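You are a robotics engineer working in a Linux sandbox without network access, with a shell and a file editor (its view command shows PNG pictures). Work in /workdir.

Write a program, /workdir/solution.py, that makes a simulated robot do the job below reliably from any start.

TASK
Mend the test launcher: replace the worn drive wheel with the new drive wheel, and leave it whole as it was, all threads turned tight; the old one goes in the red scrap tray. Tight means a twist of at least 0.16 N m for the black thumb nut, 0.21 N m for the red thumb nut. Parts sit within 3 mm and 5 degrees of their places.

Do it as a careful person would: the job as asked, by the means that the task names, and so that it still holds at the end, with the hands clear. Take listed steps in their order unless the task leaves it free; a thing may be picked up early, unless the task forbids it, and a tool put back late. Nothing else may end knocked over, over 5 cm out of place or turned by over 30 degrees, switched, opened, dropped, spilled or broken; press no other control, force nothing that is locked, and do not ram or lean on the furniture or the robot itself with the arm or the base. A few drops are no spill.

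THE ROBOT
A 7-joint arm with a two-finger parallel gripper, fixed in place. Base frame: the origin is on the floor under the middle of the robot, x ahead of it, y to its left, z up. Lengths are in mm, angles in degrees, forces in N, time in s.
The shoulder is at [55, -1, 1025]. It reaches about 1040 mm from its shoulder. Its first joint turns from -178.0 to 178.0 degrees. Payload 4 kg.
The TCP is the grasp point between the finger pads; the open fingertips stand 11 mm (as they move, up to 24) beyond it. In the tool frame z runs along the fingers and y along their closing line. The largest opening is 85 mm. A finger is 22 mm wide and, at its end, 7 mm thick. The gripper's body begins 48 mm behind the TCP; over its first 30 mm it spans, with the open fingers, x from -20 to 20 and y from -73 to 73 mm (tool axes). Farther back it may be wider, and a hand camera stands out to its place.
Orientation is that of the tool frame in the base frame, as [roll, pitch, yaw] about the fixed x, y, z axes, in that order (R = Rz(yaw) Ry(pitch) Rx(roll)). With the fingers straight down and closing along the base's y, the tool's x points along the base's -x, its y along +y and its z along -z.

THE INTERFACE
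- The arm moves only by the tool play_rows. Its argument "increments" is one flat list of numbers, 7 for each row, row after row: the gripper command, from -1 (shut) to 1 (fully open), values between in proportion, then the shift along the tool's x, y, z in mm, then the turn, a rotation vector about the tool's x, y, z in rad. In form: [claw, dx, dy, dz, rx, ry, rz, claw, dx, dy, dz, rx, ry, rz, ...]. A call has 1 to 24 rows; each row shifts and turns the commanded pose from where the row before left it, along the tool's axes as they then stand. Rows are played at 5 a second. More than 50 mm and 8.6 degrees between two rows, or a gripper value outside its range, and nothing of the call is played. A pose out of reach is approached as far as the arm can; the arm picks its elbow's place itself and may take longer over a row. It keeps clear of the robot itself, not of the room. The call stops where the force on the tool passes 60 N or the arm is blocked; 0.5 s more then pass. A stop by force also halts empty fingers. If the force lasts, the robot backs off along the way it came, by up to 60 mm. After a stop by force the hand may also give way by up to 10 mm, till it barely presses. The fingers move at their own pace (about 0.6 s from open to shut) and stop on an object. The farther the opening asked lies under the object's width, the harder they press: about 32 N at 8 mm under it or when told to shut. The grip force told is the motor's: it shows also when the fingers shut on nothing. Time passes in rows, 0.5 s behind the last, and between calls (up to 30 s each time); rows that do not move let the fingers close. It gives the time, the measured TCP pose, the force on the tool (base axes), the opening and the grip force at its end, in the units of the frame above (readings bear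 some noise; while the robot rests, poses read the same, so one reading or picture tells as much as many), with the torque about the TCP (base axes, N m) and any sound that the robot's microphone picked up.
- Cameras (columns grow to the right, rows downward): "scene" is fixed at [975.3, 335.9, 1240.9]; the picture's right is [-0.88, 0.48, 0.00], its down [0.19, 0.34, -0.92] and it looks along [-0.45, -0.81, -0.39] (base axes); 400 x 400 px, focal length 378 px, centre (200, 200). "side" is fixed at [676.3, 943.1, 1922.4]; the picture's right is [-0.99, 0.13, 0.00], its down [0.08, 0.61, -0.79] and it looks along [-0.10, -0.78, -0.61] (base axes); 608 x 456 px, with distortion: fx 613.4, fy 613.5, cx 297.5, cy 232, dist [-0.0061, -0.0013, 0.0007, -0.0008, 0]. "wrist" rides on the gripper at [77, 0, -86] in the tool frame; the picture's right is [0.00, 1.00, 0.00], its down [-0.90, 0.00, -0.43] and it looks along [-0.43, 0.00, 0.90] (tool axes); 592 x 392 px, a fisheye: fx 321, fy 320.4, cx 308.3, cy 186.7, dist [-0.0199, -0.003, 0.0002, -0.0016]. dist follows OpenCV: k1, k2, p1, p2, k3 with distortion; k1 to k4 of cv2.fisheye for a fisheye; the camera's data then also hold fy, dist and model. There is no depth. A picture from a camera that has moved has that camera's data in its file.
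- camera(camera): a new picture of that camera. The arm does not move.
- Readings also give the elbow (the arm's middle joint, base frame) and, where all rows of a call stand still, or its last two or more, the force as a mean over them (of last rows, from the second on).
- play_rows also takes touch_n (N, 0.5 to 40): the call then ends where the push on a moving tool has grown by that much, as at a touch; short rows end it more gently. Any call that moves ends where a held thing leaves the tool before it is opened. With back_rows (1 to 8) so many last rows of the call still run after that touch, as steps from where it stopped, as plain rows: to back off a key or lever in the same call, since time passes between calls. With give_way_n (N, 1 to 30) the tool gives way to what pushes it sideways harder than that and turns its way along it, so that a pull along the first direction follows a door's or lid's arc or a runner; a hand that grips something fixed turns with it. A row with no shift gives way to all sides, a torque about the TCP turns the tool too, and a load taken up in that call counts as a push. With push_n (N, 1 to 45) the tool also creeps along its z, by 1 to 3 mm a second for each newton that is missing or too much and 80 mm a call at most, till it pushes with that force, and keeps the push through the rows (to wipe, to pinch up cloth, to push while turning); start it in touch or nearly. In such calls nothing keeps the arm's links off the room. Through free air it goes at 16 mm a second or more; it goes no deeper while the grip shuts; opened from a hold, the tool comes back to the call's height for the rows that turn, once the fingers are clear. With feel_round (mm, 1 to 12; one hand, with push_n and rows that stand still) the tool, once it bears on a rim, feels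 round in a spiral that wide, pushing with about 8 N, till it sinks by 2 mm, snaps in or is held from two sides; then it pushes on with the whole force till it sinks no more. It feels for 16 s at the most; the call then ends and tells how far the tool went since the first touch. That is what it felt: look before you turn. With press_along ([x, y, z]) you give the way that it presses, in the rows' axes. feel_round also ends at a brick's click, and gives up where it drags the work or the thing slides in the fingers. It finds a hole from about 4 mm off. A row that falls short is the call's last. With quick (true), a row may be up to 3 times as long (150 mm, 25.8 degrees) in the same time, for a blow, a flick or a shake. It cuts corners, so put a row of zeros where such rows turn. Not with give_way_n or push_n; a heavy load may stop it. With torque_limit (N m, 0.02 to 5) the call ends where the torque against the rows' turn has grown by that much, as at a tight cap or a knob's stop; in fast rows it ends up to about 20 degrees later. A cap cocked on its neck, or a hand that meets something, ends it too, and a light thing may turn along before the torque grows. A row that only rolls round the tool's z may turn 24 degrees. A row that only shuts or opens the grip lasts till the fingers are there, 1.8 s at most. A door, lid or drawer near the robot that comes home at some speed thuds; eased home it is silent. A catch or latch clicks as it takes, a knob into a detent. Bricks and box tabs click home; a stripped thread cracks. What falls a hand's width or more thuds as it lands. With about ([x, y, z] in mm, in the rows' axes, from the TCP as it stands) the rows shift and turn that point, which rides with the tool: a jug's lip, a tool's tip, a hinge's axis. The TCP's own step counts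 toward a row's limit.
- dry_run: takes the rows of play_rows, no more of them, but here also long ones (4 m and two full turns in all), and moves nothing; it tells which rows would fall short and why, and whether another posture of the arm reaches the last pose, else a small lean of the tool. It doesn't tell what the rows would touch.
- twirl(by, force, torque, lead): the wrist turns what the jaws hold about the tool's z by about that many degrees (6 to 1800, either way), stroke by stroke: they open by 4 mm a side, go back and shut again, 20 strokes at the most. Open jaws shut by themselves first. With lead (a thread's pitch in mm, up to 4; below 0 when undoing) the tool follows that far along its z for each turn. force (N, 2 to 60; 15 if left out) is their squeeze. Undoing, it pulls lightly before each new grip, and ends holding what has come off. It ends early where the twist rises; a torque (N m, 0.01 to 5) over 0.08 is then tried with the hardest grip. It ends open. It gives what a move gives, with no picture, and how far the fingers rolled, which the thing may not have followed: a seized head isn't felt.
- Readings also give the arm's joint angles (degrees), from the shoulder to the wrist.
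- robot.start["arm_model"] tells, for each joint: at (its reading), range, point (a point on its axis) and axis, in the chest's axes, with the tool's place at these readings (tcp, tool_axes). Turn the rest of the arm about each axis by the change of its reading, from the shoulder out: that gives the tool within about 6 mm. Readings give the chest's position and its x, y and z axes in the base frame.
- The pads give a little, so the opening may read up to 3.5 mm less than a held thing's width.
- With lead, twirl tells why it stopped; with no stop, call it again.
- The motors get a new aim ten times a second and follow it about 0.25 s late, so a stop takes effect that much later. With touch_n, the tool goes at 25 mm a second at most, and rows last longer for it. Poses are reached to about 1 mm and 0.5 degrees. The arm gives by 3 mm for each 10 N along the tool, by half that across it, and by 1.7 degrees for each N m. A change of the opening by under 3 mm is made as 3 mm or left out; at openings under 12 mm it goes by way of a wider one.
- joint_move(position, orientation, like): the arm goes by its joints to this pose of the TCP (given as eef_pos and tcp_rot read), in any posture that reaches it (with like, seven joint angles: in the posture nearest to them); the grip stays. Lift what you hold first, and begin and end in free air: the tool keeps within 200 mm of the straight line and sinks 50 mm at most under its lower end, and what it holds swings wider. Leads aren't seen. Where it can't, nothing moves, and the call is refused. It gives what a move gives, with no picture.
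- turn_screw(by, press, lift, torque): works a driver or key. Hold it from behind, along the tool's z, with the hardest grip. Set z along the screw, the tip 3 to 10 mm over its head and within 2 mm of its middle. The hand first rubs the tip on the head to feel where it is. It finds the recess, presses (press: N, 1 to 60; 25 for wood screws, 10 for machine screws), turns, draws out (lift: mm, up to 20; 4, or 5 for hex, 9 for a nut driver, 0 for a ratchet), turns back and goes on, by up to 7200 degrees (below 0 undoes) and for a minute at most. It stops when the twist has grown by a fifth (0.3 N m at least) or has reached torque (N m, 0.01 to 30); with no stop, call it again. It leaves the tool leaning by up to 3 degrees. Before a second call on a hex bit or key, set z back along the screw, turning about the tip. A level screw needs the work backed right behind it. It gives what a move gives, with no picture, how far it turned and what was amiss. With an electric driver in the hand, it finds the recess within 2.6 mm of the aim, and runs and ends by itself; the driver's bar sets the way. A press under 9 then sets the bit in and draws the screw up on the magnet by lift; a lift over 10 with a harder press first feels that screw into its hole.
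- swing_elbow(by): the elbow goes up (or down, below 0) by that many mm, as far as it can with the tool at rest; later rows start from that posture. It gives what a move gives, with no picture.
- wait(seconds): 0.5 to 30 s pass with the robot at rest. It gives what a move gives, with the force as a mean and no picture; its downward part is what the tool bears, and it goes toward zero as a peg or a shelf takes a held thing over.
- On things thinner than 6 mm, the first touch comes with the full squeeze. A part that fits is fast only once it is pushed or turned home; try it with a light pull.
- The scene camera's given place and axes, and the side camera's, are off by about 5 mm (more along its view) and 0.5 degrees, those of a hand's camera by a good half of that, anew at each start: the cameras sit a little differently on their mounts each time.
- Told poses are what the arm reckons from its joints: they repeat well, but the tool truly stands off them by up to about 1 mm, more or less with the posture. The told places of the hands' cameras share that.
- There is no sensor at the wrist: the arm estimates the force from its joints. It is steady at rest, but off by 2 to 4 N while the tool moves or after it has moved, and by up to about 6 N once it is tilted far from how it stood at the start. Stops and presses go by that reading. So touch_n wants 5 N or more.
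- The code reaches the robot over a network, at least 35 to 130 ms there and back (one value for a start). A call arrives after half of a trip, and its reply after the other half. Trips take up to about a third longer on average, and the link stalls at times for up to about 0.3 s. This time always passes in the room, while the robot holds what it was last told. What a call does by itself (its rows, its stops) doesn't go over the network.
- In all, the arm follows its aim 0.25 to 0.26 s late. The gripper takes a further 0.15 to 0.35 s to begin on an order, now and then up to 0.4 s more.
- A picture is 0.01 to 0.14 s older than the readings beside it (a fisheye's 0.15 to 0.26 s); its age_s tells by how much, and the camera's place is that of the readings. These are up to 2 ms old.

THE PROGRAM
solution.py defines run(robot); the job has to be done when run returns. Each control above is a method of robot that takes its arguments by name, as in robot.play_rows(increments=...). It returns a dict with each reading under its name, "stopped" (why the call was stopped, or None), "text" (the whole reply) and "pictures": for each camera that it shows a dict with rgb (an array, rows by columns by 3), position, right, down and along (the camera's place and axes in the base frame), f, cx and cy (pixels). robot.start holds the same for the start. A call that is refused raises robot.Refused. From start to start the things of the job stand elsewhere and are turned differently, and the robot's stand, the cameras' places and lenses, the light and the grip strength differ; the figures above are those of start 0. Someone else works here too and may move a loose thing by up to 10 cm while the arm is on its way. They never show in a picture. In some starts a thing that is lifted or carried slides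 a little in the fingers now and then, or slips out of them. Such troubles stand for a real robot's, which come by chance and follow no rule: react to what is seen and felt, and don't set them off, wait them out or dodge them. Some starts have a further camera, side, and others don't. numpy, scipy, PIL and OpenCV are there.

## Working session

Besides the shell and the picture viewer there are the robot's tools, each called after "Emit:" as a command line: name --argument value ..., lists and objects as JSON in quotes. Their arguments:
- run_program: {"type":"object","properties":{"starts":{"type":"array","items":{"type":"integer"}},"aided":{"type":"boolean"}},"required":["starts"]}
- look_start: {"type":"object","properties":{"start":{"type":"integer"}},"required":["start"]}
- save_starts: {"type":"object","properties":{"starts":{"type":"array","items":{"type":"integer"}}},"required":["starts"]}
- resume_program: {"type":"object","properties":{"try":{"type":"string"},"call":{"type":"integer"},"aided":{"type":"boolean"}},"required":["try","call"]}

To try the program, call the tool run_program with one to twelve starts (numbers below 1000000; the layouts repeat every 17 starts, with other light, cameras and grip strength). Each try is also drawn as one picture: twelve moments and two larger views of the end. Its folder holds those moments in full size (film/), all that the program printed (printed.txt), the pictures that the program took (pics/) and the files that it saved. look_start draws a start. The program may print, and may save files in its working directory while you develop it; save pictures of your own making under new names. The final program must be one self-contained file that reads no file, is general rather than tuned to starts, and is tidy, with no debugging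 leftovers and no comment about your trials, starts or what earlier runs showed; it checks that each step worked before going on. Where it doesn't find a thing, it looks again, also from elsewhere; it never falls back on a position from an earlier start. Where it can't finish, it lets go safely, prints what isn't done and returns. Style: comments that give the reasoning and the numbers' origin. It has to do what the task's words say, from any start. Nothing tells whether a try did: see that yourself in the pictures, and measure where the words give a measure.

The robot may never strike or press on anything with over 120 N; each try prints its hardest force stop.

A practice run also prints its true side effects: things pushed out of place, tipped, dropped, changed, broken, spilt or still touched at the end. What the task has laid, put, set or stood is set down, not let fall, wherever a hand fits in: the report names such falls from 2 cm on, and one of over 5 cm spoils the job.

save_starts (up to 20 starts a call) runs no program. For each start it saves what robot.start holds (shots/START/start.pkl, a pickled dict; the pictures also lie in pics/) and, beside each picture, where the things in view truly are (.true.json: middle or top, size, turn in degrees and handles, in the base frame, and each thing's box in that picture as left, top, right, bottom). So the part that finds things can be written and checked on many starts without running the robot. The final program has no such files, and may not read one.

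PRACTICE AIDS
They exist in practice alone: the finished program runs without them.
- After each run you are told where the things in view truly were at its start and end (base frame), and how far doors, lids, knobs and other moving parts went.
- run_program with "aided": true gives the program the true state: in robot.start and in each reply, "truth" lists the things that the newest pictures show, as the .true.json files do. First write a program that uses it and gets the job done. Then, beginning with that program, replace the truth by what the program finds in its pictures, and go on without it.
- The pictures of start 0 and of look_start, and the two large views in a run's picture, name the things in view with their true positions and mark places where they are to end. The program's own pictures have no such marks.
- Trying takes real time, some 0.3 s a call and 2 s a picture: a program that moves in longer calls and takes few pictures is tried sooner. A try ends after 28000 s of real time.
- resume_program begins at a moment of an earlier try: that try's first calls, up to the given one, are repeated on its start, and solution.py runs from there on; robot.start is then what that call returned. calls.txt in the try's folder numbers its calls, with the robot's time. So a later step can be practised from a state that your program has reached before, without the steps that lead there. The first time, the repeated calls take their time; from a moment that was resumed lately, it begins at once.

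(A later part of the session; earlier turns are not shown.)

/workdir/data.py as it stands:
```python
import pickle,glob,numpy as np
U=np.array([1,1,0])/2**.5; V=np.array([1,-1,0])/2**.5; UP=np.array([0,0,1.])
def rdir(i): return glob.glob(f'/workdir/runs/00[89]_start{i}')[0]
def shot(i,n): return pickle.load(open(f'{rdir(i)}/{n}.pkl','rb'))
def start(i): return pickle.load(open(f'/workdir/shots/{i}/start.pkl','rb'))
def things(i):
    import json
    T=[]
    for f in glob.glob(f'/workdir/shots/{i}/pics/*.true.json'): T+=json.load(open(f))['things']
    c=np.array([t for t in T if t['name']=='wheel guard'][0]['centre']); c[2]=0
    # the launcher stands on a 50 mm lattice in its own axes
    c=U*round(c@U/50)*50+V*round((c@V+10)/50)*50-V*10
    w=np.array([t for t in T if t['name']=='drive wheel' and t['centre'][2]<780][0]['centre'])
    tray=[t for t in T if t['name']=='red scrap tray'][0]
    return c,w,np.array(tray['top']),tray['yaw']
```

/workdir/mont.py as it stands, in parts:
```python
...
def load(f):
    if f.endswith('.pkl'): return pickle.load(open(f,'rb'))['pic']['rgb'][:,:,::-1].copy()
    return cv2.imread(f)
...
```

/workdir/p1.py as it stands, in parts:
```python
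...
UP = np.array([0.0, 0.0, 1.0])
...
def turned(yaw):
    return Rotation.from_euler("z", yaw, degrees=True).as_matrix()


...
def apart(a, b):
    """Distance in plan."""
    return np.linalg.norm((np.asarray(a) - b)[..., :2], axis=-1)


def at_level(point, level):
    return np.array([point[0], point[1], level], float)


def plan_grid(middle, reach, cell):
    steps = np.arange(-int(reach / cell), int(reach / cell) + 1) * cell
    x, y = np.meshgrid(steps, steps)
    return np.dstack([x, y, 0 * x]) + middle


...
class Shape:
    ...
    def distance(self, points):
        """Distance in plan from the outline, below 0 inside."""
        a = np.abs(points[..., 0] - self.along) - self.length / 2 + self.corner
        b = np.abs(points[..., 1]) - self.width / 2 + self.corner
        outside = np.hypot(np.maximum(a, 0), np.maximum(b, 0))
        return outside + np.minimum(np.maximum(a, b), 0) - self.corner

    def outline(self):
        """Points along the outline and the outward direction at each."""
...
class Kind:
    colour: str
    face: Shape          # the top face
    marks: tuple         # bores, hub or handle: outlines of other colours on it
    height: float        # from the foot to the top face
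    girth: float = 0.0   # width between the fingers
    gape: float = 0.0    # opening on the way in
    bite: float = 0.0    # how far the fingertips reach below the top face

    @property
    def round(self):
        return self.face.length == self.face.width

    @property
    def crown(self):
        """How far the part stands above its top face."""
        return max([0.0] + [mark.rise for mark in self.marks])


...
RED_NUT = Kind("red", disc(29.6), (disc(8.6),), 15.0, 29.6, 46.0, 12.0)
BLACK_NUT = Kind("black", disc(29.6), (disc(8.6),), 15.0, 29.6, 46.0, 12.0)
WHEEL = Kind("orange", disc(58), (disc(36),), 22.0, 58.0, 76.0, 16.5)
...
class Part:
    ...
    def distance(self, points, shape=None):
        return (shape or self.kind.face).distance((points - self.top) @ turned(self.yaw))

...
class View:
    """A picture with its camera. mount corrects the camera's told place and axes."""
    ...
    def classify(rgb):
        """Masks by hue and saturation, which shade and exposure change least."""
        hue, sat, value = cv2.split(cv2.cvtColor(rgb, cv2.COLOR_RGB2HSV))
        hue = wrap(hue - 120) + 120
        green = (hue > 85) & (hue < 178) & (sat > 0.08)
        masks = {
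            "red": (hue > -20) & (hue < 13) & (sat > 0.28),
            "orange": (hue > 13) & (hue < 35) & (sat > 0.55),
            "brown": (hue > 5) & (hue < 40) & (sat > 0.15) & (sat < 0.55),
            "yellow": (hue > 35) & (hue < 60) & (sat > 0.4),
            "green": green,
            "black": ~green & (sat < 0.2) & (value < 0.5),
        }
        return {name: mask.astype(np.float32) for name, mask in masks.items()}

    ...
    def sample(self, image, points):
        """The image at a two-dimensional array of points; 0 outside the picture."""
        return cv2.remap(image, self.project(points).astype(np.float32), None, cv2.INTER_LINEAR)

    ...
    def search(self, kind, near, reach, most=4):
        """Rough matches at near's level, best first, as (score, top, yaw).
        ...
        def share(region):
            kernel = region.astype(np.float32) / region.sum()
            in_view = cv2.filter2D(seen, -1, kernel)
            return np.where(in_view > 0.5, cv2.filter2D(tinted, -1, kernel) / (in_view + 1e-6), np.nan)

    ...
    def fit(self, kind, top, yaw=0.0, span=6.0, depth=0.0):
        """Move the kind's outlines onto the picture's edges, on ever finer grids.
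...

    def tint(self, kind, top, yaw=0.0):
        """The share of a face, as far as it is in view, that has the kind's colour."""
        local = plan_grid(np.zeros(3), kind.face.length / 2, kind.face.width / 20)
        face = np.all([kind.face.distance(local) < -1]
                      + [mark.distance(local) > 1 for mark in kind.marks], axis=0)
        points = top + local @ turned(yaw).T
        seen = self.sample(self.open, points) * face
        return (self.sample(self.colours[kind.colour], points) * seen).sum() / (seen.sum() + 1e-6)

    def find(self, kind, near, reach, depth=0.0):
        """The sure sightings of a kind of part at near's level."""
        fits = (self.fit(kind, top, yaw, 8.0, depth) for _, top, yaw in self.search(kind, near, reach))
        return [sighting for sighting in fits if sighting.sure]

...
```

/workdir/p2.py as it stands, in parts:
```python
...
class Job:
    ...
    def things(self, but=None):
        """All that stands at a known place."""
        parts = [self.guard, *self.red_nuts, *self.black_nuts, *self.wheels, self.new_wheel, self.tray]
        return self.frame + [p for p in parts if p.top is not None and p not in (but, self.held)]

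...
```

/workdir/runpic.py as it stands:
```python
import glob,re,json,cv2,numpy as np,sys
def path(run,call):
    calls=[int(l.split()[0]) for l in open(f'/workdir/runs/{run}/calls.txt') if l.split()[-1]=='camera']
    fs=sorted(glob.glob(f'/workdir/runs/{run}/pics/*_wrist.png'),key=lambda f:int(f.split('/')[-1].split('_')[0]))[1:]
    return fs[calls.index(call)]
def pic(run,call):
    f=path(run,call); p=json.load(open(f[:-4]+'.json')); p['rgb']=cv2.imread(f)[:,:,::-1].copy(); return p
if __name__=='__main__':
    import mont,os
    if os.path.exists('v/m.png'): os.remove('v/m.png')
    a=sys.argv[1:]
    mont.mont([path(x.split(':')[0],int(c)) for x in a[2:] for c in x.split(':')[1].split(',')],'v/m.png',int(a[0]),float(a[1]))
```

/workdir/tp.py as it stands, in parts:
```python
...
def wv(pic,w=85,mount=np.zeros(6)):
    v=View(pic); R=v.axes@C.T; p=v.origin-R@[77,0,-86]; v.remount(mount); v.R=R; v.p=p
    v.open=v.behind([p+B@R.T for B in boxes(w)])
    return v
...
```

Emit:
run_program --starts '[1,0,9,14]'

```text
start 1: the program ran to its end; ended at 1102 s after 456 calls; force stops 0; side effects: none; picture: runs/013_start1/film.png
truly, at the start (base frame, mm): wheel guard middle [523.0, -382.0, 860.0], turned -135.0 degrees; drive wheel middle [552.0, -353.0, 814.0], turned -135.0 degrees; drive wheel middle [353.0, -525.0, 751.0], turned 78.0 degrees; black thumb nut middle [552.0, -353.0, 833.0], turned -135.0 degrees; red thumb nut middle [594.0, -311.0, 863.0], turned -135.0 degrees; black thumb nut middle [494.0, -411.0, 833.0], turned -135.0 degrees; red thumb nut middle [452.0, -453.0, 863.0], turned -135.0 degrees; worn drive wheel middle [494.0, -411.0, 814.0], turned -135.0 degrees; red scrap tray top [658.0, -177.0, 743.0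], turned -135.0 degrees
truly, at the end (base frame, mm): wheel guard middle [524.0, -383.0, 860.0], turned -135.0 degrees; drive wheel middle [552.0, -353.0, 814.0], turned -135.0 degrees; drive wheel middle [494.0, -411.0, 814.0], turned 18.0 degrees; black thumb nut middle [552.0, -353.0, 833.0], turned -134.0 degrees; red thumb nut middle [594.0, -311.0, 863.0], turned 175.0 degrees; black thumb nut middle [494.0, -411.0, 833.0], turned -31.0 degrees; red thumb nut middle [452.0, -453.0, 863.0], turned 89.0 degrees; worn drive wheel middle [659.0, -178.0, 755.0], turned -31.0 degrees; red scrap tray top [658.0, -177.0, 743.0], turned -135.0 degrees; leaflet middle [603.0, -578.0, 873.0], turned -126.0 degrees
Step: find the launcher, the new wheel and the tray.
Step: take off the red nuts and the guard.
Step: take the worn wheel off and put it in the tray.
Step: fit the new wheel and tighten the black nuts.
Step: fit the guard and tighten the red nuts.
Done: the new wheel is in, the launcher is whole and tight, the worn wheel is in the tray.

start 0: the program ran to its end; ended at 637 s after 317 calls; force stops 0; side effects: none; picture: runs/013_start0/film.png
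truly, at the start (base frame, mm): wheel guard middle [594.0, -382.0, 860.0], turned -135.0 degrees; drive wheel middle [623.0, -353.0, 814.0], turned -135.0 degrees; drive wheel middle [512.0, -620.0, 751.0], turned 77.0 degrees; red thumb nut middle [665.0, -311.0, 863.0], turned -135.0 degrees; black thumb nut middle [565.0, -411.0, 833.0], turned -135.0 degrees; red thumb nut middle [523.0, -453.0, 863.0], turned -135.0 degrees; worn drive wheel middle [565.0, -411.0, 814.0], turned -135.0 degrees; red scrap tray top [717.0, -246.0, 745.0], turned 148.0 degrees
truly, at the end (base frame, mm): wheel guard middle [491.0, -302.0, 752.0], turned -135.0 degrees; drive wheel middle [623.0, -353.0, 814.0], turned -135.0 degrees; drive wheel middle [565.0, -411.0, 814.0], turned 68.0 degrees; black thumb nut middle [623.0, -353.0, 833.0], turned -135.0 degrees; red thumb nut middle [611.0, -175.0, 747.0], turned 75.0 degrees; black thumb nut middle [418.0, -455.0, 747.0], turned -179.0 degrees; red thumb nut middle [450.0, -526.0, 747.0], turned 108.0 degrees; worn drive wheel middle [717.0, -245.0, 757.0], turned -150.0 degrees; red scrap tray top [717.0, -246.0, 745.0], turned 148.0 degrees; scrap tray middle [717.0, -246.0, 757.0], turned 148.0 degrees; used cork middle [865.0, -27.0, 753.0], turned 15.0 degrees; used frame middle [890.0, -20.0, 757.0], turned 15.0 degrees; used frame middle [963.0, -117.0, 757.0], turned -85.0 degrees; used cork middle [961.0, -91.0, 753.0], turned -85.0 degrees
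Step: find the launcher, the new wheel and the tray.
Step: take off the red nuts and the guard.
Step: take the worn wheel off and put it in the tray.
Step: fit the new wheel and tighten the black nuts.
Trying again: the new wheel stays 35 mm above its place.
Trying again: no room for the hand at the black nut.
Trying again: no room for the hand at the black nut.
Trying again: no room for the hand at the black nut.
Trying again: no room for the hand at the black nut.
Trying again: no room for the hand at the black nut.
Trying again: no room for the hand at the black nut.
Not done: fit the new wheel and tighten the black nuts, and all that follows it (it kept going wrong).

start 9: the program ran to its end; ended at 1070 s after 437 calls; force stops 0; side effects: none; picture: runs/013_start9/film.png
truly, at the start (base frame, mm): wheel guard middle [382.0, -453.0, 860.0], turned -135.0 degrees; drive wheel middle [411.0, -424.0, 814.0], turned -135.0 degrees; drive wheel middle [420.0, -547.0, 751.0], turned 108.0 degrees; black thumb nut middle [411.0, -424.0, 833.0], turned -135.0 degrees; red thumb nut middle [452.0, -382.0, 863.0], turned -135.0 degrees; black thumb nut middle [353.0, -482.0, 833.0], turned -135.0 degrees; red thumb nut middle [311.0, -523.0, 863.0], turned -135.0 degrees; worn drive wheel middle [353.0, -482.0, 814.0], turned -135.0 degrees; red scrap tray top [516.0, -248.0, 743.0], turned -135.0 degrees; scrap tray middle [516.0, -248.0, 755.0], turned -135.0 degrees
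truly, at the end (base frame, mm): wheel guard middle [382.0, -453.0, 860.0], turned -135.0 degrees; drive wheel middle [411.0, -424.0, 814.0], turned -135.0 degrees; drive wheel middle [353.0, -482.0, 814.0], turned 63.0 degrees; black thumb nut middle [411.0, -424.0, 833.0], turned -135.0 degrees; red thumb nut middle [452.0, -382.0, 863.0], turned 150.0 degrees; black thumb nut middle [353.0, -482.0, 833.0], turned 36.0 degrees; red thumb nut middle [311.0, -523.0, 863.0], turned 78.0 degrees; worn drive wheel middle [516.0, -247.0, 755.0], turned -120.0 degrees; red scrap tray top [516.0, -248.0, 743.0], turned -135.0 degrees; leaflet middle [514.0, -746.0, 873.0], turned -129.0 degrees
Step: find the launcher, the new wheel and the tray.
Step: take off the red nuts and the guard.
Step: take the worn wheel off and put it in the tray.
Step: fit the new wheel and tighten the black nuts.
Step: fit the guard and tighten the red nuts.
Done: the new wheel is in, the launcher is whole and tight, the worn wheel is in the tray.

start 14: the program ran to its end; ended at 1101 s after 454 calls; force stops 0; side effects: none; picture: runs/013_start14/film.png
truly, at the start (base frame, mm): wheel guard middle [488.0, -347.0, 860.0], turned -135.0 degrees; drive wheel middle [517.0, -318.0, 814.0], turned -135.0 degrees; drive wheel middle [460.0, -232.0, 751.0], turned 133.0 degrees; black thumb nut middle [517.0, -318.0, 833.0], turned -135.0 degrees; red thumb nut middle [559.0, -276.0, 863.0], turned -135.0 degrees; black thumb nut middle [459.0, -376.0, 833.0], turned -135.0 degrees; red thumb nut middle [417.0, -417.0, 863.0], turned -135.0 degrees; worn drive wheel middle [459.0, -376.0, 814.0], turned -135.0 degrees; red scrap tray top [639.0, -222.0, 743.0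], turned -82.0 degrees
truly, at the end (base frame, mm): wheel guard middle [489.0, -347.0, 860.0], turned -135.0 degrees; drive wheel middle [517.0, -318.0, 814.0], turned -135.0 degrees; drive wheel middle [459.0, -375.0, 814.0], turned 84.0 degrees; black thumb nut middle [517.0, -318.0, 833.0], turned -134.0 degrees; red thumb nut middle [559.0, -276.0, 863.0], turned 97.0 degrees; black thumb nut middle [459.0, -376.0, 833.0], turned 144.0 degrees; red thumb nut middle [417.0, -417.0, 863.0], turned 12.0 degrees; worn drive wheel middle [639.0, -224.0, 755.0], turned -135.0 degrees; red scrap tray top [639.0, -222.0, 743.0], turned -82.0 degrees; leaflet middle [713.0, -539.0, 873.0], turned -124.0 degrees; scrap tray middle [639.0, -222.0, 755.0], turned -82.0 degrees
Step: find the launcher, the new wheel and the tray.
Step: take off the red nuts and the guard.
Step: take the worn wheel off and put it in the tray.
Step: fit the new wheel and tighten the black nuts.
Step: fit the guard and tighten the red nuts.
Done: the new wheel is in, the launcher is whole and tight, the worn wheel is in the tray.
```

```bash
cd /workdir && for s in 1 9 14 0; do echo == $s; grep -E "##|>>>" runs/013_start$s/log.txt | grep -v -E "genexpr|Step" | cut -c1-150; done
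```

```text
== 1
   ## fit 3 find_launcher yellow 228 from [ 506.51 -372.08  896.  ] d [ 19.85  -8.41 -32.41] dyaw 2.78 e 0.61 c 0.9
   ## fit 119 reach_for yellow 228 from [ 523.39 -381.82  855.36] d [0.46 0.1  0.  ] dyaw 0.08 e 0.75 c 0.97
   ## fit 190 reach_for brown 58 from [ 494.4  -410.8   824.36] d [-0.18  0.33  0.  ] dyaw 0.0 e 0.52 c 1.0
   ## fit 208 scrap red 130 from [ 656.42 -177.13  769.36] d [ 1.5  -0.25  0.  ] dyaw 0.2 e 0.62 c 1.0
   ## fit 217 scrap brown 58 from [ 658.55 -177.54  765.36] d [-0.09 -0.22 -0.25] dyaw 0.0 e 0.46 c 1.0
   ## fit 223 reach_for orange 58 from [ 352.92 -525.55  761.36] d [0.42 0.5  0.  ] dyaw 0.0 e 0.78 c 1.0
   ## fit 240 put_on orange 58 from [ 494.35 -411.51  873.26] d [-0.04 -0.47  0.38] dyaw 0.0 e 0.49 c 1.0
   ## inhand [ 0.47 -0.08 -0.38] 0.0 0.49306226 0.9997634
   ## above 20.6
   ## above 0.2
   ## fit 256 reach_for black 29.6 from [ 438.6  -550.33  754.36] d [0.87 0.42 0.  ] dyaw 0.0 e 0.51 c 0.99
   ## fit 274 put_on black 29.6 from [ 494.54 -410.42  892.66] d [ 0.04 -0.1  -0.41] dyaw 0.0 e 0.42 c 1.0
   ## inhand [ 0.02 -0.1   0.41] 0.0 0.42176086 0.99879456
   ## above 0.1
   ## twirl the twist at the wrist rose to the torque asked for 283.0 4
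   ## twirl the twist at the wrist rose to the torque asked for 2.0 2
   ## nut above 0.6
   ## twirl the twist at the wrist rose to the torque asked for 1.0 2
   ## twirl the twist at the wrist rose to the torque asked for 23.0 2
   ## nut above 0.7
   ## fit 331 reach_for yellow 228 from [ 432.63 -289.17  747.36] d [1.07 0.6  0.  ] dyaw 0.25 e 0.41 c 0.99
   ## fit 344 put_on yellow 228 from [ 523.25 -382.82  899.76] d [-2.11 -1.84  2.5 ] dyaw 0.06 e 0.6 c 0.96
   ## inhand [ 2.8   0.2  -2.49] 0.06 0.5959905 0.9585476
   ## above 21.0
   ## above -0.1
   ## fit 356 reach_for red 29.6 from [ 304.67 -411.38  754.36] d [ 0.23 -0.6   0.  ] dyaw 0.0 e 0.7 c 1.0
   ## fit 373 put_on red 29.6 from [ 594.15 -311.52  923.76] d [ 0.02 -0.78 -0.56] dyaw 0.0 e 0.45 c 1.0
   ## inhand [-0.75  0.23  0.56] 0.0 0.4528958 0.99653983
   ## above 4.0
   ## above -1.7
   ## twirl the twist at the wrist rose to the torque asked for 271.0 4
   ## twirl the twist at the wrist rose to the torque asked for 1.0 2
   ## nut above 0.2
   ## fit 409 reach_for red 29.6 from [ 270.74 -478.46  754.36] d [0. 0. 0.] dyaw 0.0 e 0.7 c 1.0
   ## fit 422 put_on red 29.6 from [ 453.14 -452.38  923.26] d [ 0.15  0.61 -0.15] dyaw 0.0 e 0.49 c 1.0
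   ## inhand [-0.63  0.01  0.15] 0.0 0.49315986 0.9993135
   ## above -0.3
   ## twirl the twist at the wrist rose to the torque asked for 284.0 4
   ## twirl the twist at the wrist rose to the torque asked for 1.0 2
   ## nut above 0.4
>>> Done: the new wheel is in, the launcher is whole and tight, the worn wheel is in the tray.
== 9
   ## fit 3 find_launcher yellow 228 from [ 378.97 -445.22  866.  ] d [  5.89  -2.25 -15.  ] dyaw -3.09 e 0.65 c 0.92
   ## fit 119 reach_for yellow 228 from [ 382.06 -452.08  855.36] d [0.61 0.27 0.  ] dyaw 0.08 e 0.76 c 0.96
   ## fit 181 reach_for brown 58 from [ 353.13 -481.14  824.36] d [0.   0.61 0.  ] dyaw 0.0 e 0.42 c 1.0
   ## fit 195 scrap red 130 from [ 515.73 -247.05  769.36] d [ 0.35 -0.5   0.  ] dyaw 0.47 e 0.58 c 1.0
   ## fit 204 scrap brown 58 from [ 515.75 -246.04  765.36] d [ 0.19 -1.01  0.52] dyaw 0.0 e 0.4 c 1.0
   ## fit 210 reach_for orange 58 from [ 421.21 -546.33  761.36] d [-0.42  0.    0.  ] dyaw 0.0 e 0.78 c 1.0
   ## fit 226 put_on orange 58 from [ 353.11 -482.03  872.26] d [ 0.16 -1.24  1.  ] dyaw 0.0 e 0.53 c 1.0
   ## inhand [ 1.36 -0.16 -0.82] 0.0 0.5323058 1.0
   ## above 32.19
   ## above 20.5
   ## above -0.39
   ## fit 243 reach_for black 29.6 from [ 197.68 -480.02  754.36] d [0.1 0.1 0. ] dyaw 0.0 e 0.55 c 1.0
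   ## fit 260 put_on black 29.6 from [ 352.64 -480.89  891.76] d [0.01 0.79 1.28] dyaw 0.0 e 0.35 c 1.0
   ## inhand [-0.76  0.19 -1.28] 0.0 0.34723178 0.99792373
   ## above -0.3
   ## twirl the twist at the wrist rose to the torque asked for 302.0 4
   ## twirl the twist at the wrist rose to the torque asked for 1.0 2
   ## nut above 0.0
   ## twirl the twist at the wrist rose to the torque asked for 17.0 2
   ## twirl the twist at the wrist rose to the torque asked for 1.0 2
   ## nut above 0.0
   ## fit 315 reach_for yellow 228 from [ 307.84 -344.49  747.36] d [ 0.   -0.64  0.  ] dyaw 0.14 e 0.73 c 0.98
   ## fit 332 put_on yellow 228 from [ 380.94 -451.76  900.67] d [0.17 0.33 0.  ] dyaw 0.1 e 0.45 c 0.95
   ## inhand [-0.35  0.12 -0.  ] 0.1 0.45035633 0.9540805
   ## above -0.3
   ## fit 345 reach_for red 29.6 from [ 557.97 -372.47  754.36] d [-0.37 -0.77  0.  ] dyaw 0.0 e 0.7 c 1.0
   ## fit 359 put_on red 29.6 from [ 452.56 -380.34  924.06] d [ 0.69 -0.06 -0.87] dyaw 0.0 e 0.37 c 1.0
   ## inhand [-0.29 -0.62  0.87] 0.0 0.36671093 1.0
   ## above -0.4
   ## twirl the twist at the wrist rose to the torque asked for 262.0 4
   ## twirl the twist at the wrist rose to the torque asked for 1.0 2
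   ## nut above -0.3
   ## fit 389 reach_for red 29.6 from [ 215.2  -565.03  754.36] d [-0.08 -0.1   0.  ] dyaw 0.0 e 0.76 c 1.0
   ## fit 406 put_on red 29.6 from [ 309.48 -522.25  922.56] d [0.16 0.43 0.5 ] dyaw 0.0 e 0.56 c 1.0
   ## inhand [-0.43 -0.16 -0.5 ] 0.0 0.5624513 1.0
   ## above -0.3
   ## twirl the twist at the wrist rose to the torque asked for 287.0 4
   ## twirl the twist at the wrist rose to the torque asked for 1.0 2
   ## nut above -0.2
>>> Done: the new wheel is in, the launcher is whole and tight, the worn wheel is in the tray.
== 14
   ## fit 3 find_launcher yellow 228 from [ 484.69 -339.31  866.  ] d [  5.2   -5.85 -15.62] dyaw 2.92 e 0.58 c 0.92
   ## fit 120 reach_for yellow 228 from [ 488.45 -346.71  855.76] d [0.25 0.25 0.  ] dyaw 0.08 e 0.69 c 0.96
   ## fit 186 reach_for brown 58 from [ 459.49 -375.73  824.76] d [0.08 0.33 0.  ] dyaw 0.0 e 0.43 c 1.0
   ## fit 204 scrap red 130 from [ 639.72 -222.78  769.76] d [-2.61  0.64  0.  ] dyaw -0.76 e 0.58 c 1.0
   ## fit 213 scrap brown 58 from [ 639.63 -223.46  765.76] d [ 0.37 -0.03 -0.19] dyaw 0.0 e 0.45 c 1.0
   ## fit 219 reach_for orange 58 from [ 460.39 -232.31  761.76] d [-2.   -5.85  0.  ] dyaw 0.0 e 0.05 c 0.16
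   ## fit 228 reach_for orange 58 from [ 403.   -222.15  761.76] d [ 0.15 -0.27  0.  ] dyaw 0.0 e 0.67 c 1.0
   ## fit 241 put_on orange 58 from [ 459.8  -374.    874.06] d [-0.32 -0.75  0.  ] dyaw 0.0 e 0.45 c 1.0
   ## inhand [ 0.75  0.32 -0.  ] 0.0 0.45277417 1.0
   ## above 20.6
   ## above 0.0
   ## fit 254 reach_for black 29.6 from [ 364.8  -506.75  754.76] d [-0.58 -0.83  0.  ] dyaw 0.0 e 0.45 c 1.0
   ## fit 271 put_on black 29.6 from [ 458.8  -373.88  892.36] d [-0.18  0.72 -0.09] dyaw 0.0 e 0.35 c 1.0
   ## inhand [-0.72  0.18  0.1 ] 0.0 0.34886456 0.997882
   ## above -0.1
   ## twirl the twist at the wrist rose to the torque asked for 265.0 4
   ## twirl the twist at the wrist rose to the torque asked for 1.0 2
   ## nut above 0.5
   ## twirl the twist at the wrist rose to the torque asked for 0.0 2
   ## twirl the twist at the wrist rose to the torque asked for 22.0 2
   ## nut above 0.4
   ## fit 331 reach_for yellow 228 from [ 300.54 -351.26  747.76] d [-0.52 -0.69  0.  ] dyaw 0.14 e 0.68 c 0.98
   ## fit 345 put_on yellow 228 from [ 488.55 -346.65  899.56] d [ 0.01 -0.1   1.02] dyaw 0.04 e 0.47 c 0.96
   ## inhand [ 0.06 -0.09 -1.02] 0.04 0.47262344 0.9592892
   ## above 0.1
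   ## fit 354 reach_for red 29.6 from [ 517.25 -154.25  754.76] d [ 0.46 -0.68  0.  ] dyaw 0.0 e 0.67 c 1.0
   ## fit 370 put_on red 29.6 from [ 559.09 -276.34  924.16] d [-0.68  0.53  0.74] dyaw 0.0 e 0.57 c 0.71
   ## inhand [-0.86 -0.11 -0.74] 0.0 0.5673435 0.71456015
   ## above -0.0
   ## twirl the twist at the wrist rose to the torque asked for 254.0 4
   ## twirl the twist at the wrist rose to the torque asked for 1.0 2
   ## nut above 0.1
   ## fit 403 reach_for red 29.6 from [ 319.47 -446.31  754.76] d [-0.25 -0.23  0.  ] dyaw 0.0 e 0.65 c 1.0
   ## fit 420 put_on red 29.6 from [ 417.95 -418.05  924.86] d [ 0.27 -0.84  0.83] dyaw 0.0 e 0.64 c 0.47
   ## inhand [ 0.79  0.4  -0.84] 0.0 0.64238334 0.46797058
   ## above -0.5
   ## twirl the twist at the wrist rose to the torque asked for 260.0 4
   ## twirl the twist at the wrist rose to the torque asked for 0.0 2
   ## nut above 0.0
>>> Done: the new wheel is in, the launcher is whole and tight, the worn wheel is in the tray.
== 0
   ## fit 3 find_launcher yellow 228 from [ 589.55 -378.03  866.  ] d [  8.61  -5.73 -10.67] dyaw 3.18 e 0.53 c 0.89
   ## fit 120 reach_for yellow 228 from [ 593.92 -381.83  855.26] d [0.25 0.1  0.  ] dyaw 0.08 e 0.72 c 0.97
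   ## fit 186 reach_for brown 58 from [ 564.92 -410.8   824.26] d [0.18 0.25 0.  ] dyaw 0.0 e 0.48 c 1.0
   ## fit 204 scrap red 130 from [ 716.68 -245.37  769.26] d [ 0.48 -2.05  0.  ] dyaw 0.33 e 0.62 c 1.0
   ## fit 213 scrap brown 58 from [ 716.68 -244.74  765.26] d [0.74 0.86 3.55] dyaw 0.0 e 0.48 c 1.0
   ## fit 219 reach_for orange 58 from [ 512.27 -620.23  761.26] d [0.25 0.6  0.  ] dyaw 0.0 e 0.66 c 1.0
   ## fit 235 put_on orange 58 from [ 565.21 -410.85  872.57] d [-0.91 -0.5  -2.44] dyaw 0.0 e 0.17 c 0.6
   ## inhand [-0.08 -0.74  2.54] 0.0 0.17306523 0.60315204
   ## above 42.69
   ## above 37.19
   ## above 34.81
>>> Trying again: the new wheel stays 35 mm above its place.
   ## fit 262 reach_for orange 58 from [ 361.89 -542.12  761.26] d [-1.25 -2.33  0.  ] dyaw 0.0 e 0.71 c 1.0
   ## fit 280 put_on orange 58 from [ 565.49 -412.04  875.16] d [ 0.75  0.34 -1.62] dyaw 0.0 e 0.56 c 1.0
   ## inhand [0.67 0.49 1.62] 0.0 0.5642277 1.0
   ## above -0.1
   ## fit 293 reach_for black 29.6 from [ 418.27 -454.11  754.26] d [ 0.  -0.6  0. ] dyaw 0.0 e 0.38 c 0.94
>>> Trying again: no room for the hand at the black nut.
>>> Trying again: no room for the hand at the black nut.
>>> Trying again: no room for the hand at the black nut.
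>>> Trying again: no room for the hand at the black nut.
>>> Trying again: no room for the hand at the black nut.
>>> Trying again: no room for the hand at the black nut.
>>> Not done: fit the new wheel and tighten the black nuts, and all that follows it (it kept going wrong).
```

```bash
cd /workdir && awk '/fit the new wheel/{f=1} f' runs/013_start0/log.txt | cut -c1-230 | head -48
```

```text
>>> Step: fit the new wheel and tighten the black nuts.
214 t494 put_on>take>reach_for>jaws 1  p [716.0, -245.3, 831.0] r [-180, 0, 45] F [0, 1, -1] T 0.06 op 85.2  
215 t495 put_on>take>reach_for>travel 2  p [715.9, -245.0, 875.2] r [-180, 0, 45] F [1, -1, 0] T -0.03 op 85.2  
216 t498 put_on>take>reach_for>travel 13  p [512.7, -617.7, 835.6] r [-180, 14, 75] F [0, 1, -2] T 0.09 op 85.2  
217 t499 put_on>take>reach_for>travel 1  p [511.9, -617.5, 809.3] r [-180, 15, 75] F [0, 0, -3] T -0.05 op 85.2  
218 t500 put_on>take>reach_for>look 2  p [512.4, -617.2, 810.0] r [-180, 15, 75] F [0, 0, -2] T 0.01 op 85.2  
219 camera put_on>take>reach_for>look
   ## fit 219 reach_for orange 58 from [ 512.27 -620.23  761.26] d [0.25 0.6  0.  ] dyaw 0.0 e 0.66 c 1.0
220 t501 put_on>take>reach_for>lower>jaws 1  p [512.3, -617.2, 809.3] r [-180, 15, 75] F [0, -1, -3] T 0.05 op 76.4  
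221 t502 put_on>take>reach_for>lower 1  p [513.0, -616.5, 790.9] r [-180, 15, 75] F [0, -1, -2] T 0.17 op 76.4  
222 t502 put_on>take>reach_for>lower>centre 1  p [512.7, -616.4, 790.4] r [-180, 15, 75] F [0, 0, -2] T 0.07 op 76.4  
223 t503 put_on>take>reach_for>lower>centre 1  p [513.5, -617.0, 790.4] r [-180, 15, 75] F [0, 1, -2] T -0.07 op 76.4  
224 t505 put_on>take>reach_for>lower 7 {'touch_n': 10} p [513.8, -616.9, 765.0] r [-180, 15, 75] F [-1, 0, -1] T 0.07 op 76.4  
225 t506 put_on>take>reach_for>lower>centre 1  p [512.6, -616.8, 764.2] r [-180, 15, 75] F [0, 0, -2] T -0.07 op 76.4  
226 t507 put_on>take>reach_for>lower>centre 1  p [513.8, -616.9, 764.6] r [-180, 15, 75] F [0, 1, -2] T -0.03 op 76.4  
227 t508 put_on>take>reach_for>lower>centre 1  p [513.6, -617.1, 764.6] r [-180, 15, 75] F [0, 1, -2] T -0.01 op 76.4  
228 t508 put_on>take>reach_for>lower>centre 1  p [512.5, -617.0, 764.7] r [-180, 15, 75] F [1, 0, -2] T -0.05 op 76.4  
229 t510 put_on>take>grip>jaws 1  p [512.9, -617.0, 764.9] r [-180, 15, 75] F [0, -1, -3] T 0.02 op 58.0  
230 t511 put_on>take 3 {'touch_n': 20} p [512.8, -616.5, 772.7] r [-180, 15, 75] F [1, 1, -5] T -0.1 op 58.0  
231 t513 put_on>carry_over>travel 4  p [512.5, -617.1, 835.2] r [-180, 15, 75] F [0, 0, -3] T 0.01 op 58.0  
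232 t515 put_on>carry_over>travel 7  p [562.2, -411.5, 905.7] r [-180, 15, 74] F [-2, -2, -4] T 0.06 op 58.0  
233 t515 put_on>carry_over>travel 1  p [565.9, -408.3, 876.2] r [-180, 15, 75] F [-2, 0, -3] T 0.18 op 58.0  
234 t516 put_on>look 2  p [565.9, -408.1, 875.6] r [-180, 15, 75] F [0, 0, -2] T 0.04 op 58.0  
235 camera put_on>look
   ## fit 235 put_on orange 58 from [ 565.21 -410.85  872.57] d [-0.91 -0.5  -2.44] dyaw 0.0 e 0.17 c 0.6
   ## inhand [-0.08 -0.74  2.54] 0.0 0.17306523 0.60315204
236 t517 put_on 1  p [566.4, -406.3, 871.7] r [180, 15, 75] F [0, 3, 4] T 0.13 op 58.0  
237 t518 put_on>centre 1  p [566.4, -406.4, 871.6] r [180, 14, 75] F [-1, 6, 5] T 0.13 op 58.0  
238 t519 put_on>centre 1  p [566.0, -406.9, 871.4] r [180, 14, 75] F [-1, 5, 4] T 0.21 op 58.0  
239 t520 put_on>centre 1  p [566.0, -408.0, 871.1] r [180, 14, 75] F [0, 5, 5] T 0.14 op 58.0  
240 t520 put_on>centre 1  p [565.9, -408.0, 871.1] r [180, 14, 75] F [0, 5, 4] T 0.16 op 58.0  
241 t522 put_on>feel_down 23 {'touch_n': 7} p [565.7, -408.0, 870.6] r [180, 14, 75] F [-1, 1, -2] T 0.2 op 58.0 stopped in row 4: the force on the tool changed by as much as was asked; the commanded pose now lies on the ro 
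   ## above 42.69
242 t535 put_on 5 {'push_n': 8, 'feel_round': 5} p [564.0, -418.2, 865.8] r [179, 14, 75] F [5, 0, 4] T -0.09 op 57.6  
243 t536 put_on 1  p [563.0, -418.0, 865.9] r [-180, 14, 75] F [5, 0, 2] T 0.15 op 57.6  
244 t537 put_on>feel_down 23 {'touch_n': 7} p [562.3, -418.1, 865.1] r [-180, 14, 75] F [0, 0, -4] T 0.19 op 57.6 stopped in row 5: the force on the tool changed by as much as was asked; the commanded pose now lies on the ro 
   ## above 37.19
245 t554 put_on 5 {'push_n': 8, 'feel_round': 5} p [554.3, -416.5, 862.8] r [-180, 15, 74] F [-1, -3, 4] T -0.05 op 57.6  
246 t555 put_on 1  p [554.3, -415.4, 862.8] r [-180, 15, 74] F [0, -2, 5] T -0.06 op 57.6  
247 t557 put_on>feel_down 21 {'touch_n': 7} p [554.5, -414.8, 862.7] r [-180, 15, 74] F [0, 1, 0] T 0.06 op 57.6 stopped in row 4: the force on the tool changed by as much as was asked; the commanded pose now lies on the ro 
   ## above 34.81
248 t558 put_on 2 {'touch_n': 25} p [555.0, -415.4, 868.2] r [180, 15, 74] F [0, 2, -4] T -0.02 op 57.6  
>>> Trying again: the new wheel stays 35 mm above its place.
249 t559 park>carry_over>travel 2  p [554.6, -415.2, 908.9] r [-180, 15, 74] F [-1, 1, -2] T -0.1 op 57.6  
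250 t561 park>carry_over>travel 7  p [364.2, -539.9, 909.9] r [180, 14, 60] F [0, 0, -4] T 0.07 op 57.6  
251 t562 park>carry_over>travel 3  p [363.5, -539.4, 810.1] r [180, 15, 60] F [1, 1, -4] T -0.06 op 57.6  
252 t563 park>look 2  p [363.6, -539.4, 810.1] r [180, 15, 60] F [1, 0, -4] T -0.06 op 57.6  
253 camera park>look
```

```bash
cd /workdir && python3 runpic.py 3 0.9 013_start0:219,235,253,280,293,297; awk '/fit 293/{f=1} f' runs/013_start0/log.txt | cut -c1-200 | head -12
```

```text
   ## fit 293 reach_for black 29.6 from [ 418.27 -454.11  754.26] d [ 0.  -0.6  0. ] dyaw 0.0 e 0.38 c 0.94
294 t609 fasten>put_on>take>reach_for>locate>jaws 1  p [417.6, -453.5, 810.9] r [-180, 0, 60] F [-1, 1, 0] T 0.09 op 85.2  
295 t611 fasten>put_on>take>reach_for>locate>look_from 7  p [417.4, -454.3, 1044.0] r [-180, 0, 60] F [-1, 0, -2] T 0.01 op 85.2  
296 t615 fasten>put_on>take>reach_for>locate>look_from 15  p [572.4, -360.7, 1044.9] r [-180, -25, -45] F [1, -1, 0] T 0.09 op 85.2  
297 t616 fasten>put_on>take>reach_for>locate>look_from>look 2  p [572.3, -360.8, 1044.7] r [-180, -25, -45] F [1, -1, 0] T 0.08 op 85.2  
298 camera fasten>put_on>take>reach_for>locate>look_from>look
299 t617 fasten>put_on>take>reach_for>locate>look_from 1  p [572.3, -360.8, 1044.7] r [-180, -25, -45] F [1, -1, 0] T 0.09 op 85.2  
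300 t618 fasten>put_on>take>reach_for>locate>look_from 5  p [452.1, -480.9, 1044.4] r [-180, -25, -45] F [-1, 0, -2] T -0.01 op 85.2  
301 t619 fasten>put_on>take>reach_for>locate>look_from>look 2  p [452.3, -480.7, 1044.4] r [-180, -25, -45] F [1, 0, -2] T -0.08 op 85.2  
302 camera fasten>put_on>take>reach_for>locate>look_from>look
   ## fit 302 <genexpr> black 29.6 from [ 418.77 -454.23  754.26] d [-0.95 -0.33  0.  ] dyaw 0.0 e 0.45 c 0.97
   ## fit 302 <genexpr> black 29.6 from [ 662.97 -313.63  754.26] d [-1.  -0.5  0. ] dyaw 0.0 e 0.41 c 1.0Traceback (most recent call last):
  File "/workdir/runpic.py", line 12, in <module>
    mont.mont([path(x.split(':')[0],int(c)) for x in a[2:] for c in x.split(':')[1].split(',')],'v/m.png',int(a[0]),float(a[1]))
               ~~~~^^^^^^^^^^^^^^^^^^^^^^^^
  File "/workdir/runpic.py", line 5, in path
    return fs[calls.index(call)]
              ~~~~~~~~~~~^^^^^^
ValueError: 297 is not in list
```

View /workdir/v/m.png

```text
The path /workdir/v/m.png does not exist. Please provide a valid path.
```

```bash
cd /workdir && python3 runpic.py 3 0.9 013_start0:219,235,253,280,293,302; awk '/fit 302/{f=1} f' runs/013_start0/log.txt | cut -c1-200 | sed -n 3,16p
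```

```text
   ## fit 302 <genexpr> black 29.6 from [ 635.84 -340.76  809.26] d [0.35 1.02 0.  ] dyaw 0.0 e 0.6 c 0.98
303 t620 fasten>put_on>take>reach_for>locate>look_from 1  p [452.3, -480.7, 1044.3] r [-180, -25, -45] F [1, 1, -2] T -0.09 op 85.2  
304 t624 fasten>put_on>take>reach_for>locate>look_from 10  p [692.2, -241.7, 1046.1] r [-180, -25, -45] F [-1, 0, -4] T -0.04 op 85.2  
305 t625 fasten>put_on>take>reach_for>locate>look_from>look 2  p [691.6, -240.1, 1044.4] r [180, -25, -45] F [0, 0, -1] T -0.05 op 85.2  
306 camera fasten>put_on>take>reach_for>locate>look_from>look
   ## fit 306 <genexpr> black 29.6 from [ 715.42 -245.99  809.26] d [0.75 0.   0.  ] dyaw 0.0 e 0.58 c 1.0
   ## fit 306 <genexpr> black 29.6 from [ 614.28 -361.93  809.26] d [0.37 1.15 0.  ] dyaw 0.0 e 0.42 c 1.0
307 t626 fasten>put_on>take>reach_for>locate>look_from 1  p [691.5, -240.2, 1044.5] r [-180, -25, -45] F [0, 0, -1] T -0.02 op 85.2  
308 t629 fasten>put_on>take>reach_for>locate>look_from 9  p [671.1, -220.3, 1044.5] r [-180, -25, 15] F [0, 0, 0] T -0.04 op 85.2  
309 t630 fasten>put_on>take>reach_for>locate>look_from>look 2  p [671.2, -220.1, 1044.6] r [-180, -25, 15] F [0, 0, 0] T -0.02 op 85.2  
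310 camera fasten>put_on>take>reach_for>locate>look_from>look
   ## fit 310 <genexpr> black 29.6 from [1093.87 -461.63  754.26] d [8.  0.1 0. ] dyaw 0.0 e 0.5 c 0.9
>>> Trying again: no room for the hand at the black nut.
311 t631 fasten>put_on>take>reach_for>jaws 1  p [671.2, -220.1, 1044.6] r [-180, -25, 15] F [0, 0, 0] T -0.01 op 85.2  
```

View /workdir/v/m.png

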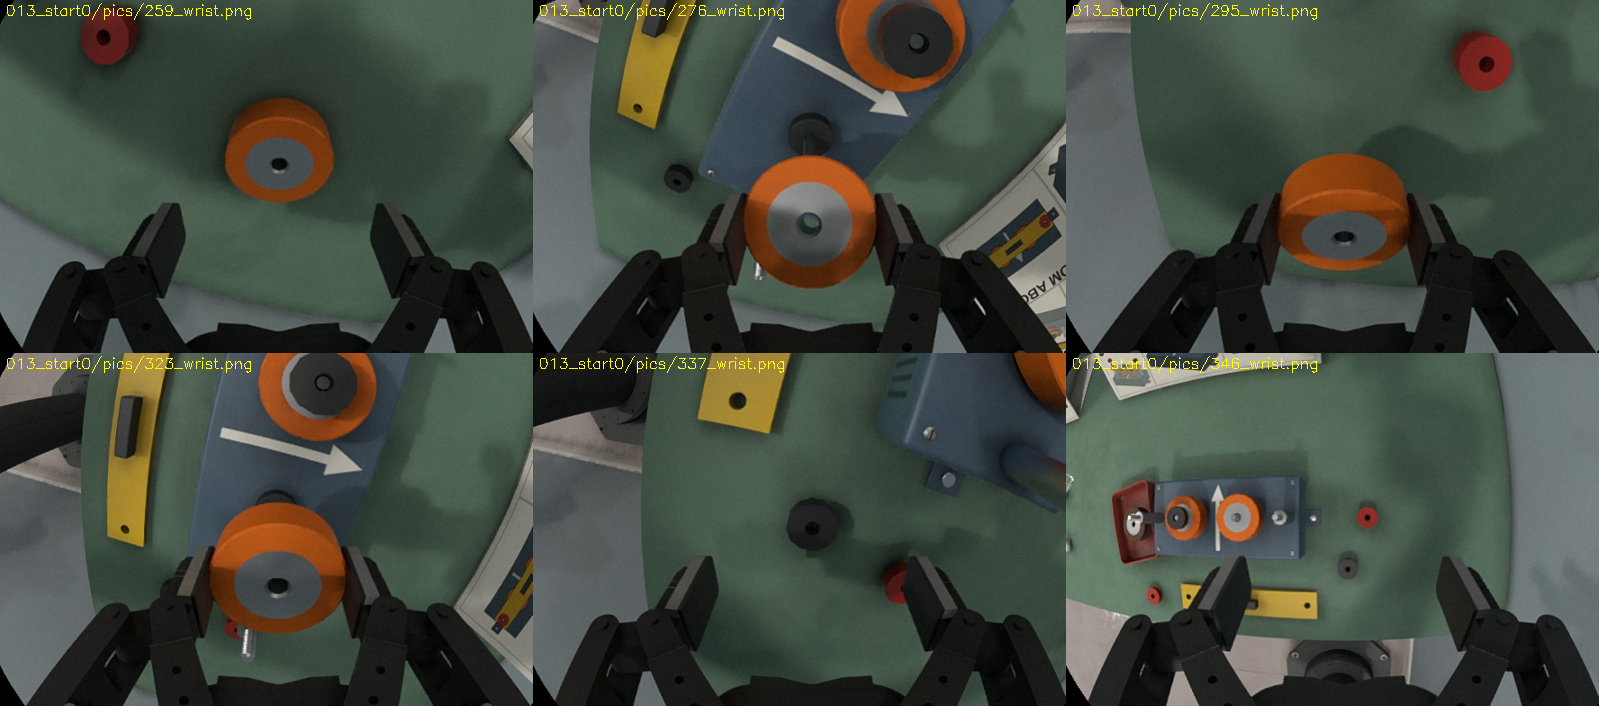

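```bash
cd /workdir && python3 - <<'E'
s=open('p1.py').read()
s=s.replace('''    @property
    def sure(self):
        return self.edges > 0.4 and self.colour > 0.7
''','''    @property
    def sure(self):
        """Good colour makes up for faint edges (black in shade), and the reverse (glare)."""
        return self.edges > 0.22 and self.edges + self.colour / 2 > 0.66
''')
s=s.replace('''            "green": green,
''','''            "green": green,
            "blue": (hue > 185) & (hue < 235) & (sat > 0.15),
''')
a=s.index("    def tint(self"); b=s.index("    def find(self")
s=s[:a]+'''    def share(self, colour, top, yaw, local):
        """How many of these points about a part, as far as they are in view, have the colour."""
        points = (top + local @ turned(yaw).T)[None]
        seen = self.sample(self.open, points)
        return (self.sample(self.colours[colour], points) * seen).sum() / (seen.sum() + 1e-6)

    def tint(self, kind, top, yaw=0.0):
        local = plan_grid(np.zeros(3), kind.face.length / 2, kind.face.width / 20)
        face = np.all([kind.face.distance(local) < -1]
                      + [mark.distance(local) > 1 for mark in kind.marks], axis=0)
        return self.share(kind.colour, top, yaw, local[face])

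    def ground(self, colour, kind, seen):
        """How much of the ground round a sighting has the colour."""
        points, normals = kind.face.outline()
        return self.share(colour, seen.top, seen.yaw, points + 7 * normals - kind.height / 2 * UP)

'''+s[b:]
open('p1.py','w').write(s)
E
cat > tp4.py <<'E'
from tp import *
import runpic,os
def view_of(run,n):
    L=pickle.load(open(f'runs/{run}/look_{n:03d}.pkl','rb')); v=View(runpic.pic(run,n),L['mount'])
    v.open=np.unpackbits(L['open'])[:v.open.size].reshape(v.open.shape).astype(np.float32); return v,L
if __name__=='__main__':
    M=pickle.load(open('v/mounts.pkl','rb'))
    T={k:[] for k in 'RBW'}; F={k:[] for k in 'RBW'}
    K={'R':RED_NUT,'B':BLACK_NUT,'W':WHEEL}
    def do(v,things,tag):
        for k,kind in K.items():
            near=at_level(v.origin,740+kind.height)
            for _,top,yaw in v.search(kind,near,1.3*(v.origin[2]-near[2])):
                s=v.fit(kind,top,yaw,8.); g=v.ground('green',kind,s)
                true=any(apart(t,s.top)<5 and t[2]<770 and n.startswith({'R':'red','B':'black','W':'new'}[k]) for n,t,y in things)
                (T if true else F)[k].append((round(float(s.edges),2),round(float(s.colour),2),round(float(g),2),bool(s.sure),tag))
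    for i in range(17):
        c,w,t,ty=things(i)
        for n in ('s0','s1','s2'): do(wv(shot(i,n)['pic'],mount=M[i]),[('new',w,0)],f'{i}{n}')
    for f in sorted(glob.glob('runs/013*/look_*.pkl')):
        run=f.split('/')[1]; n=int(f[-7:-4])
        if n<45: continue
        v,L=view_of(run,n); do(v,L['things'],f'{run[9:]}:{n}')
    for k in K:
        print(k,'true',len(T[k]),'weakest',sorted(T[k],key=lambda x:x[0]+x[1]/2)[:7],'\n  least green',sorted(T[k],key=lambda x:x[2])[:4])
        print(k,'false',len(F[k]),sorted([x for x in F[k] if x[3]],key=lambda x:-x[2])[:10])
E
python3 tp4.py
```

```text
R true 61 weakest [(0.21, 0.51, 0.25, False, '0:280'), (0.34, 0.6, 0.42, False, '0:186'), (0.37, 0.54, 0.37, False, '9:119'), (0.27, 0.99, 0.93, True, '0:293'), (0.4, 0.75, 0.42, True, '14:186'), (0.48, 0.79, 0.68, True, '0:306'), (0.44, 0.92, 0.98, True, '1:256')] 
  least green [(0.21, 0.51, 0.25, False, '0:280'), (0.37, 0.54, 0.37, False, '9:119'), (0.34, 0.6, 0.42, False, '0:186'), (0.4, 0.75, 0.42, True, '14:186')]
R false 338 [(0.31, 0.93, 0.82, True, '9:260'), (0.39, 0.96, 0.81, True, '1:119'), (0.3, 1.0, 0.68, True, '9:226'), (0.34, 0.97, 0.68, True, '9:359'), (0.33, 0.99, 0.53, True, '1:373'), (0.24, 0.86, 0.51, True, '2s1'), (0.23, 0.89, 0.48, True, '0s1'), (0.28, 1.0, 0.44, True, '14s1'), (0.23, 1.0, 0.39, True, '0:310'), (0.24, 0.92, 0.37, True, '3s1')]
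B true 9 weakest [(0.35, 0.92, 1.0, True, '14:224'), (0.44, 0.78, 0.99, True, '0:235'), (0.38, 0.93, 1.0, True, '0:293'), (0.45, 0.99, 1.0, True, '14:254'), (0.46, 1.0, 1.0, True, '1:223'), (0.51, 0.99, 1.0, True, '1:256'), (0.55, 0.98, 1.0, True, '9:181')] 
  least green [(0.44, 0.78, 0.99, True, '0:235'), (0.38, 0.93, 1.0, True, '0:293'), (0.46, 1.0, 1.0, True, '1:223'), (0.51, 0.99, 1.0, True, '1:256')]
B false 458 [(0.45, 0.97, 1.0, True, '0:302'), (0.51, 0.66, 1.0, True, '0:306'), (0.26, 0.83, 0.8, True, '0s2'), (0.25, 0.94, 0.71, True, '14s1'), (0.33, 0.84, 0.69, True, '9:204'), (0.24, 0.93, 0.52, True, '2s0'), (0.33, 0.98, 0.47, True, '14:271'), (0.31, 0.99, 0.45, True, '14:241'), (0.24, 0.87, 0.43, True, '14:370'), (0.23, 0.89, 0.17, True, '14:176')]
W true 66 weakest [(0.24, 0.43, 0.18, False, '7s1'), (0.44, 0.56, 0.2, True, '1:119'), (0.55, 0.64, 0.21, True, '1s1'), (0.51, 1.0, 0.55, True, '14:72'), (0.63, 0.81, 0.35, True, '3s1'), (0.6, 0.88, 0.45, True, '6s1'), (0.62, 0.92, 0.2, True, '5s1')] 
  least green [(0.24, 0.43, 0.18, False, '7s1'), (0.62, 0.92, 0.2, True, '5s1'), (0.44, 0.56, 0.2, True, '1:119'), (0.55, 0.64, 0.21, True, '1s1')]
W false 144 [(0.4, 0.9, 0.91, True, '15s1'), (0.76, 0.98, 0.81, True, '14:224'), (0.64, 1.0, 0.68, True, '14:219'), (0.35, 0.64, 0.06, True, '13s1'), (0.39, 0.58, 0.0, True, '6s0'), (0.43, 0.6, 0.0, True, '9s0'), (0.42, 0.61, 0.0, True, '11s0'), (0.47, 0.68, 0.0, True, '12s2'), (0.39, 0.68, 0.0, True, '12s2'), (0.49, 0.66, 0.0, True, '0:298')]
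```

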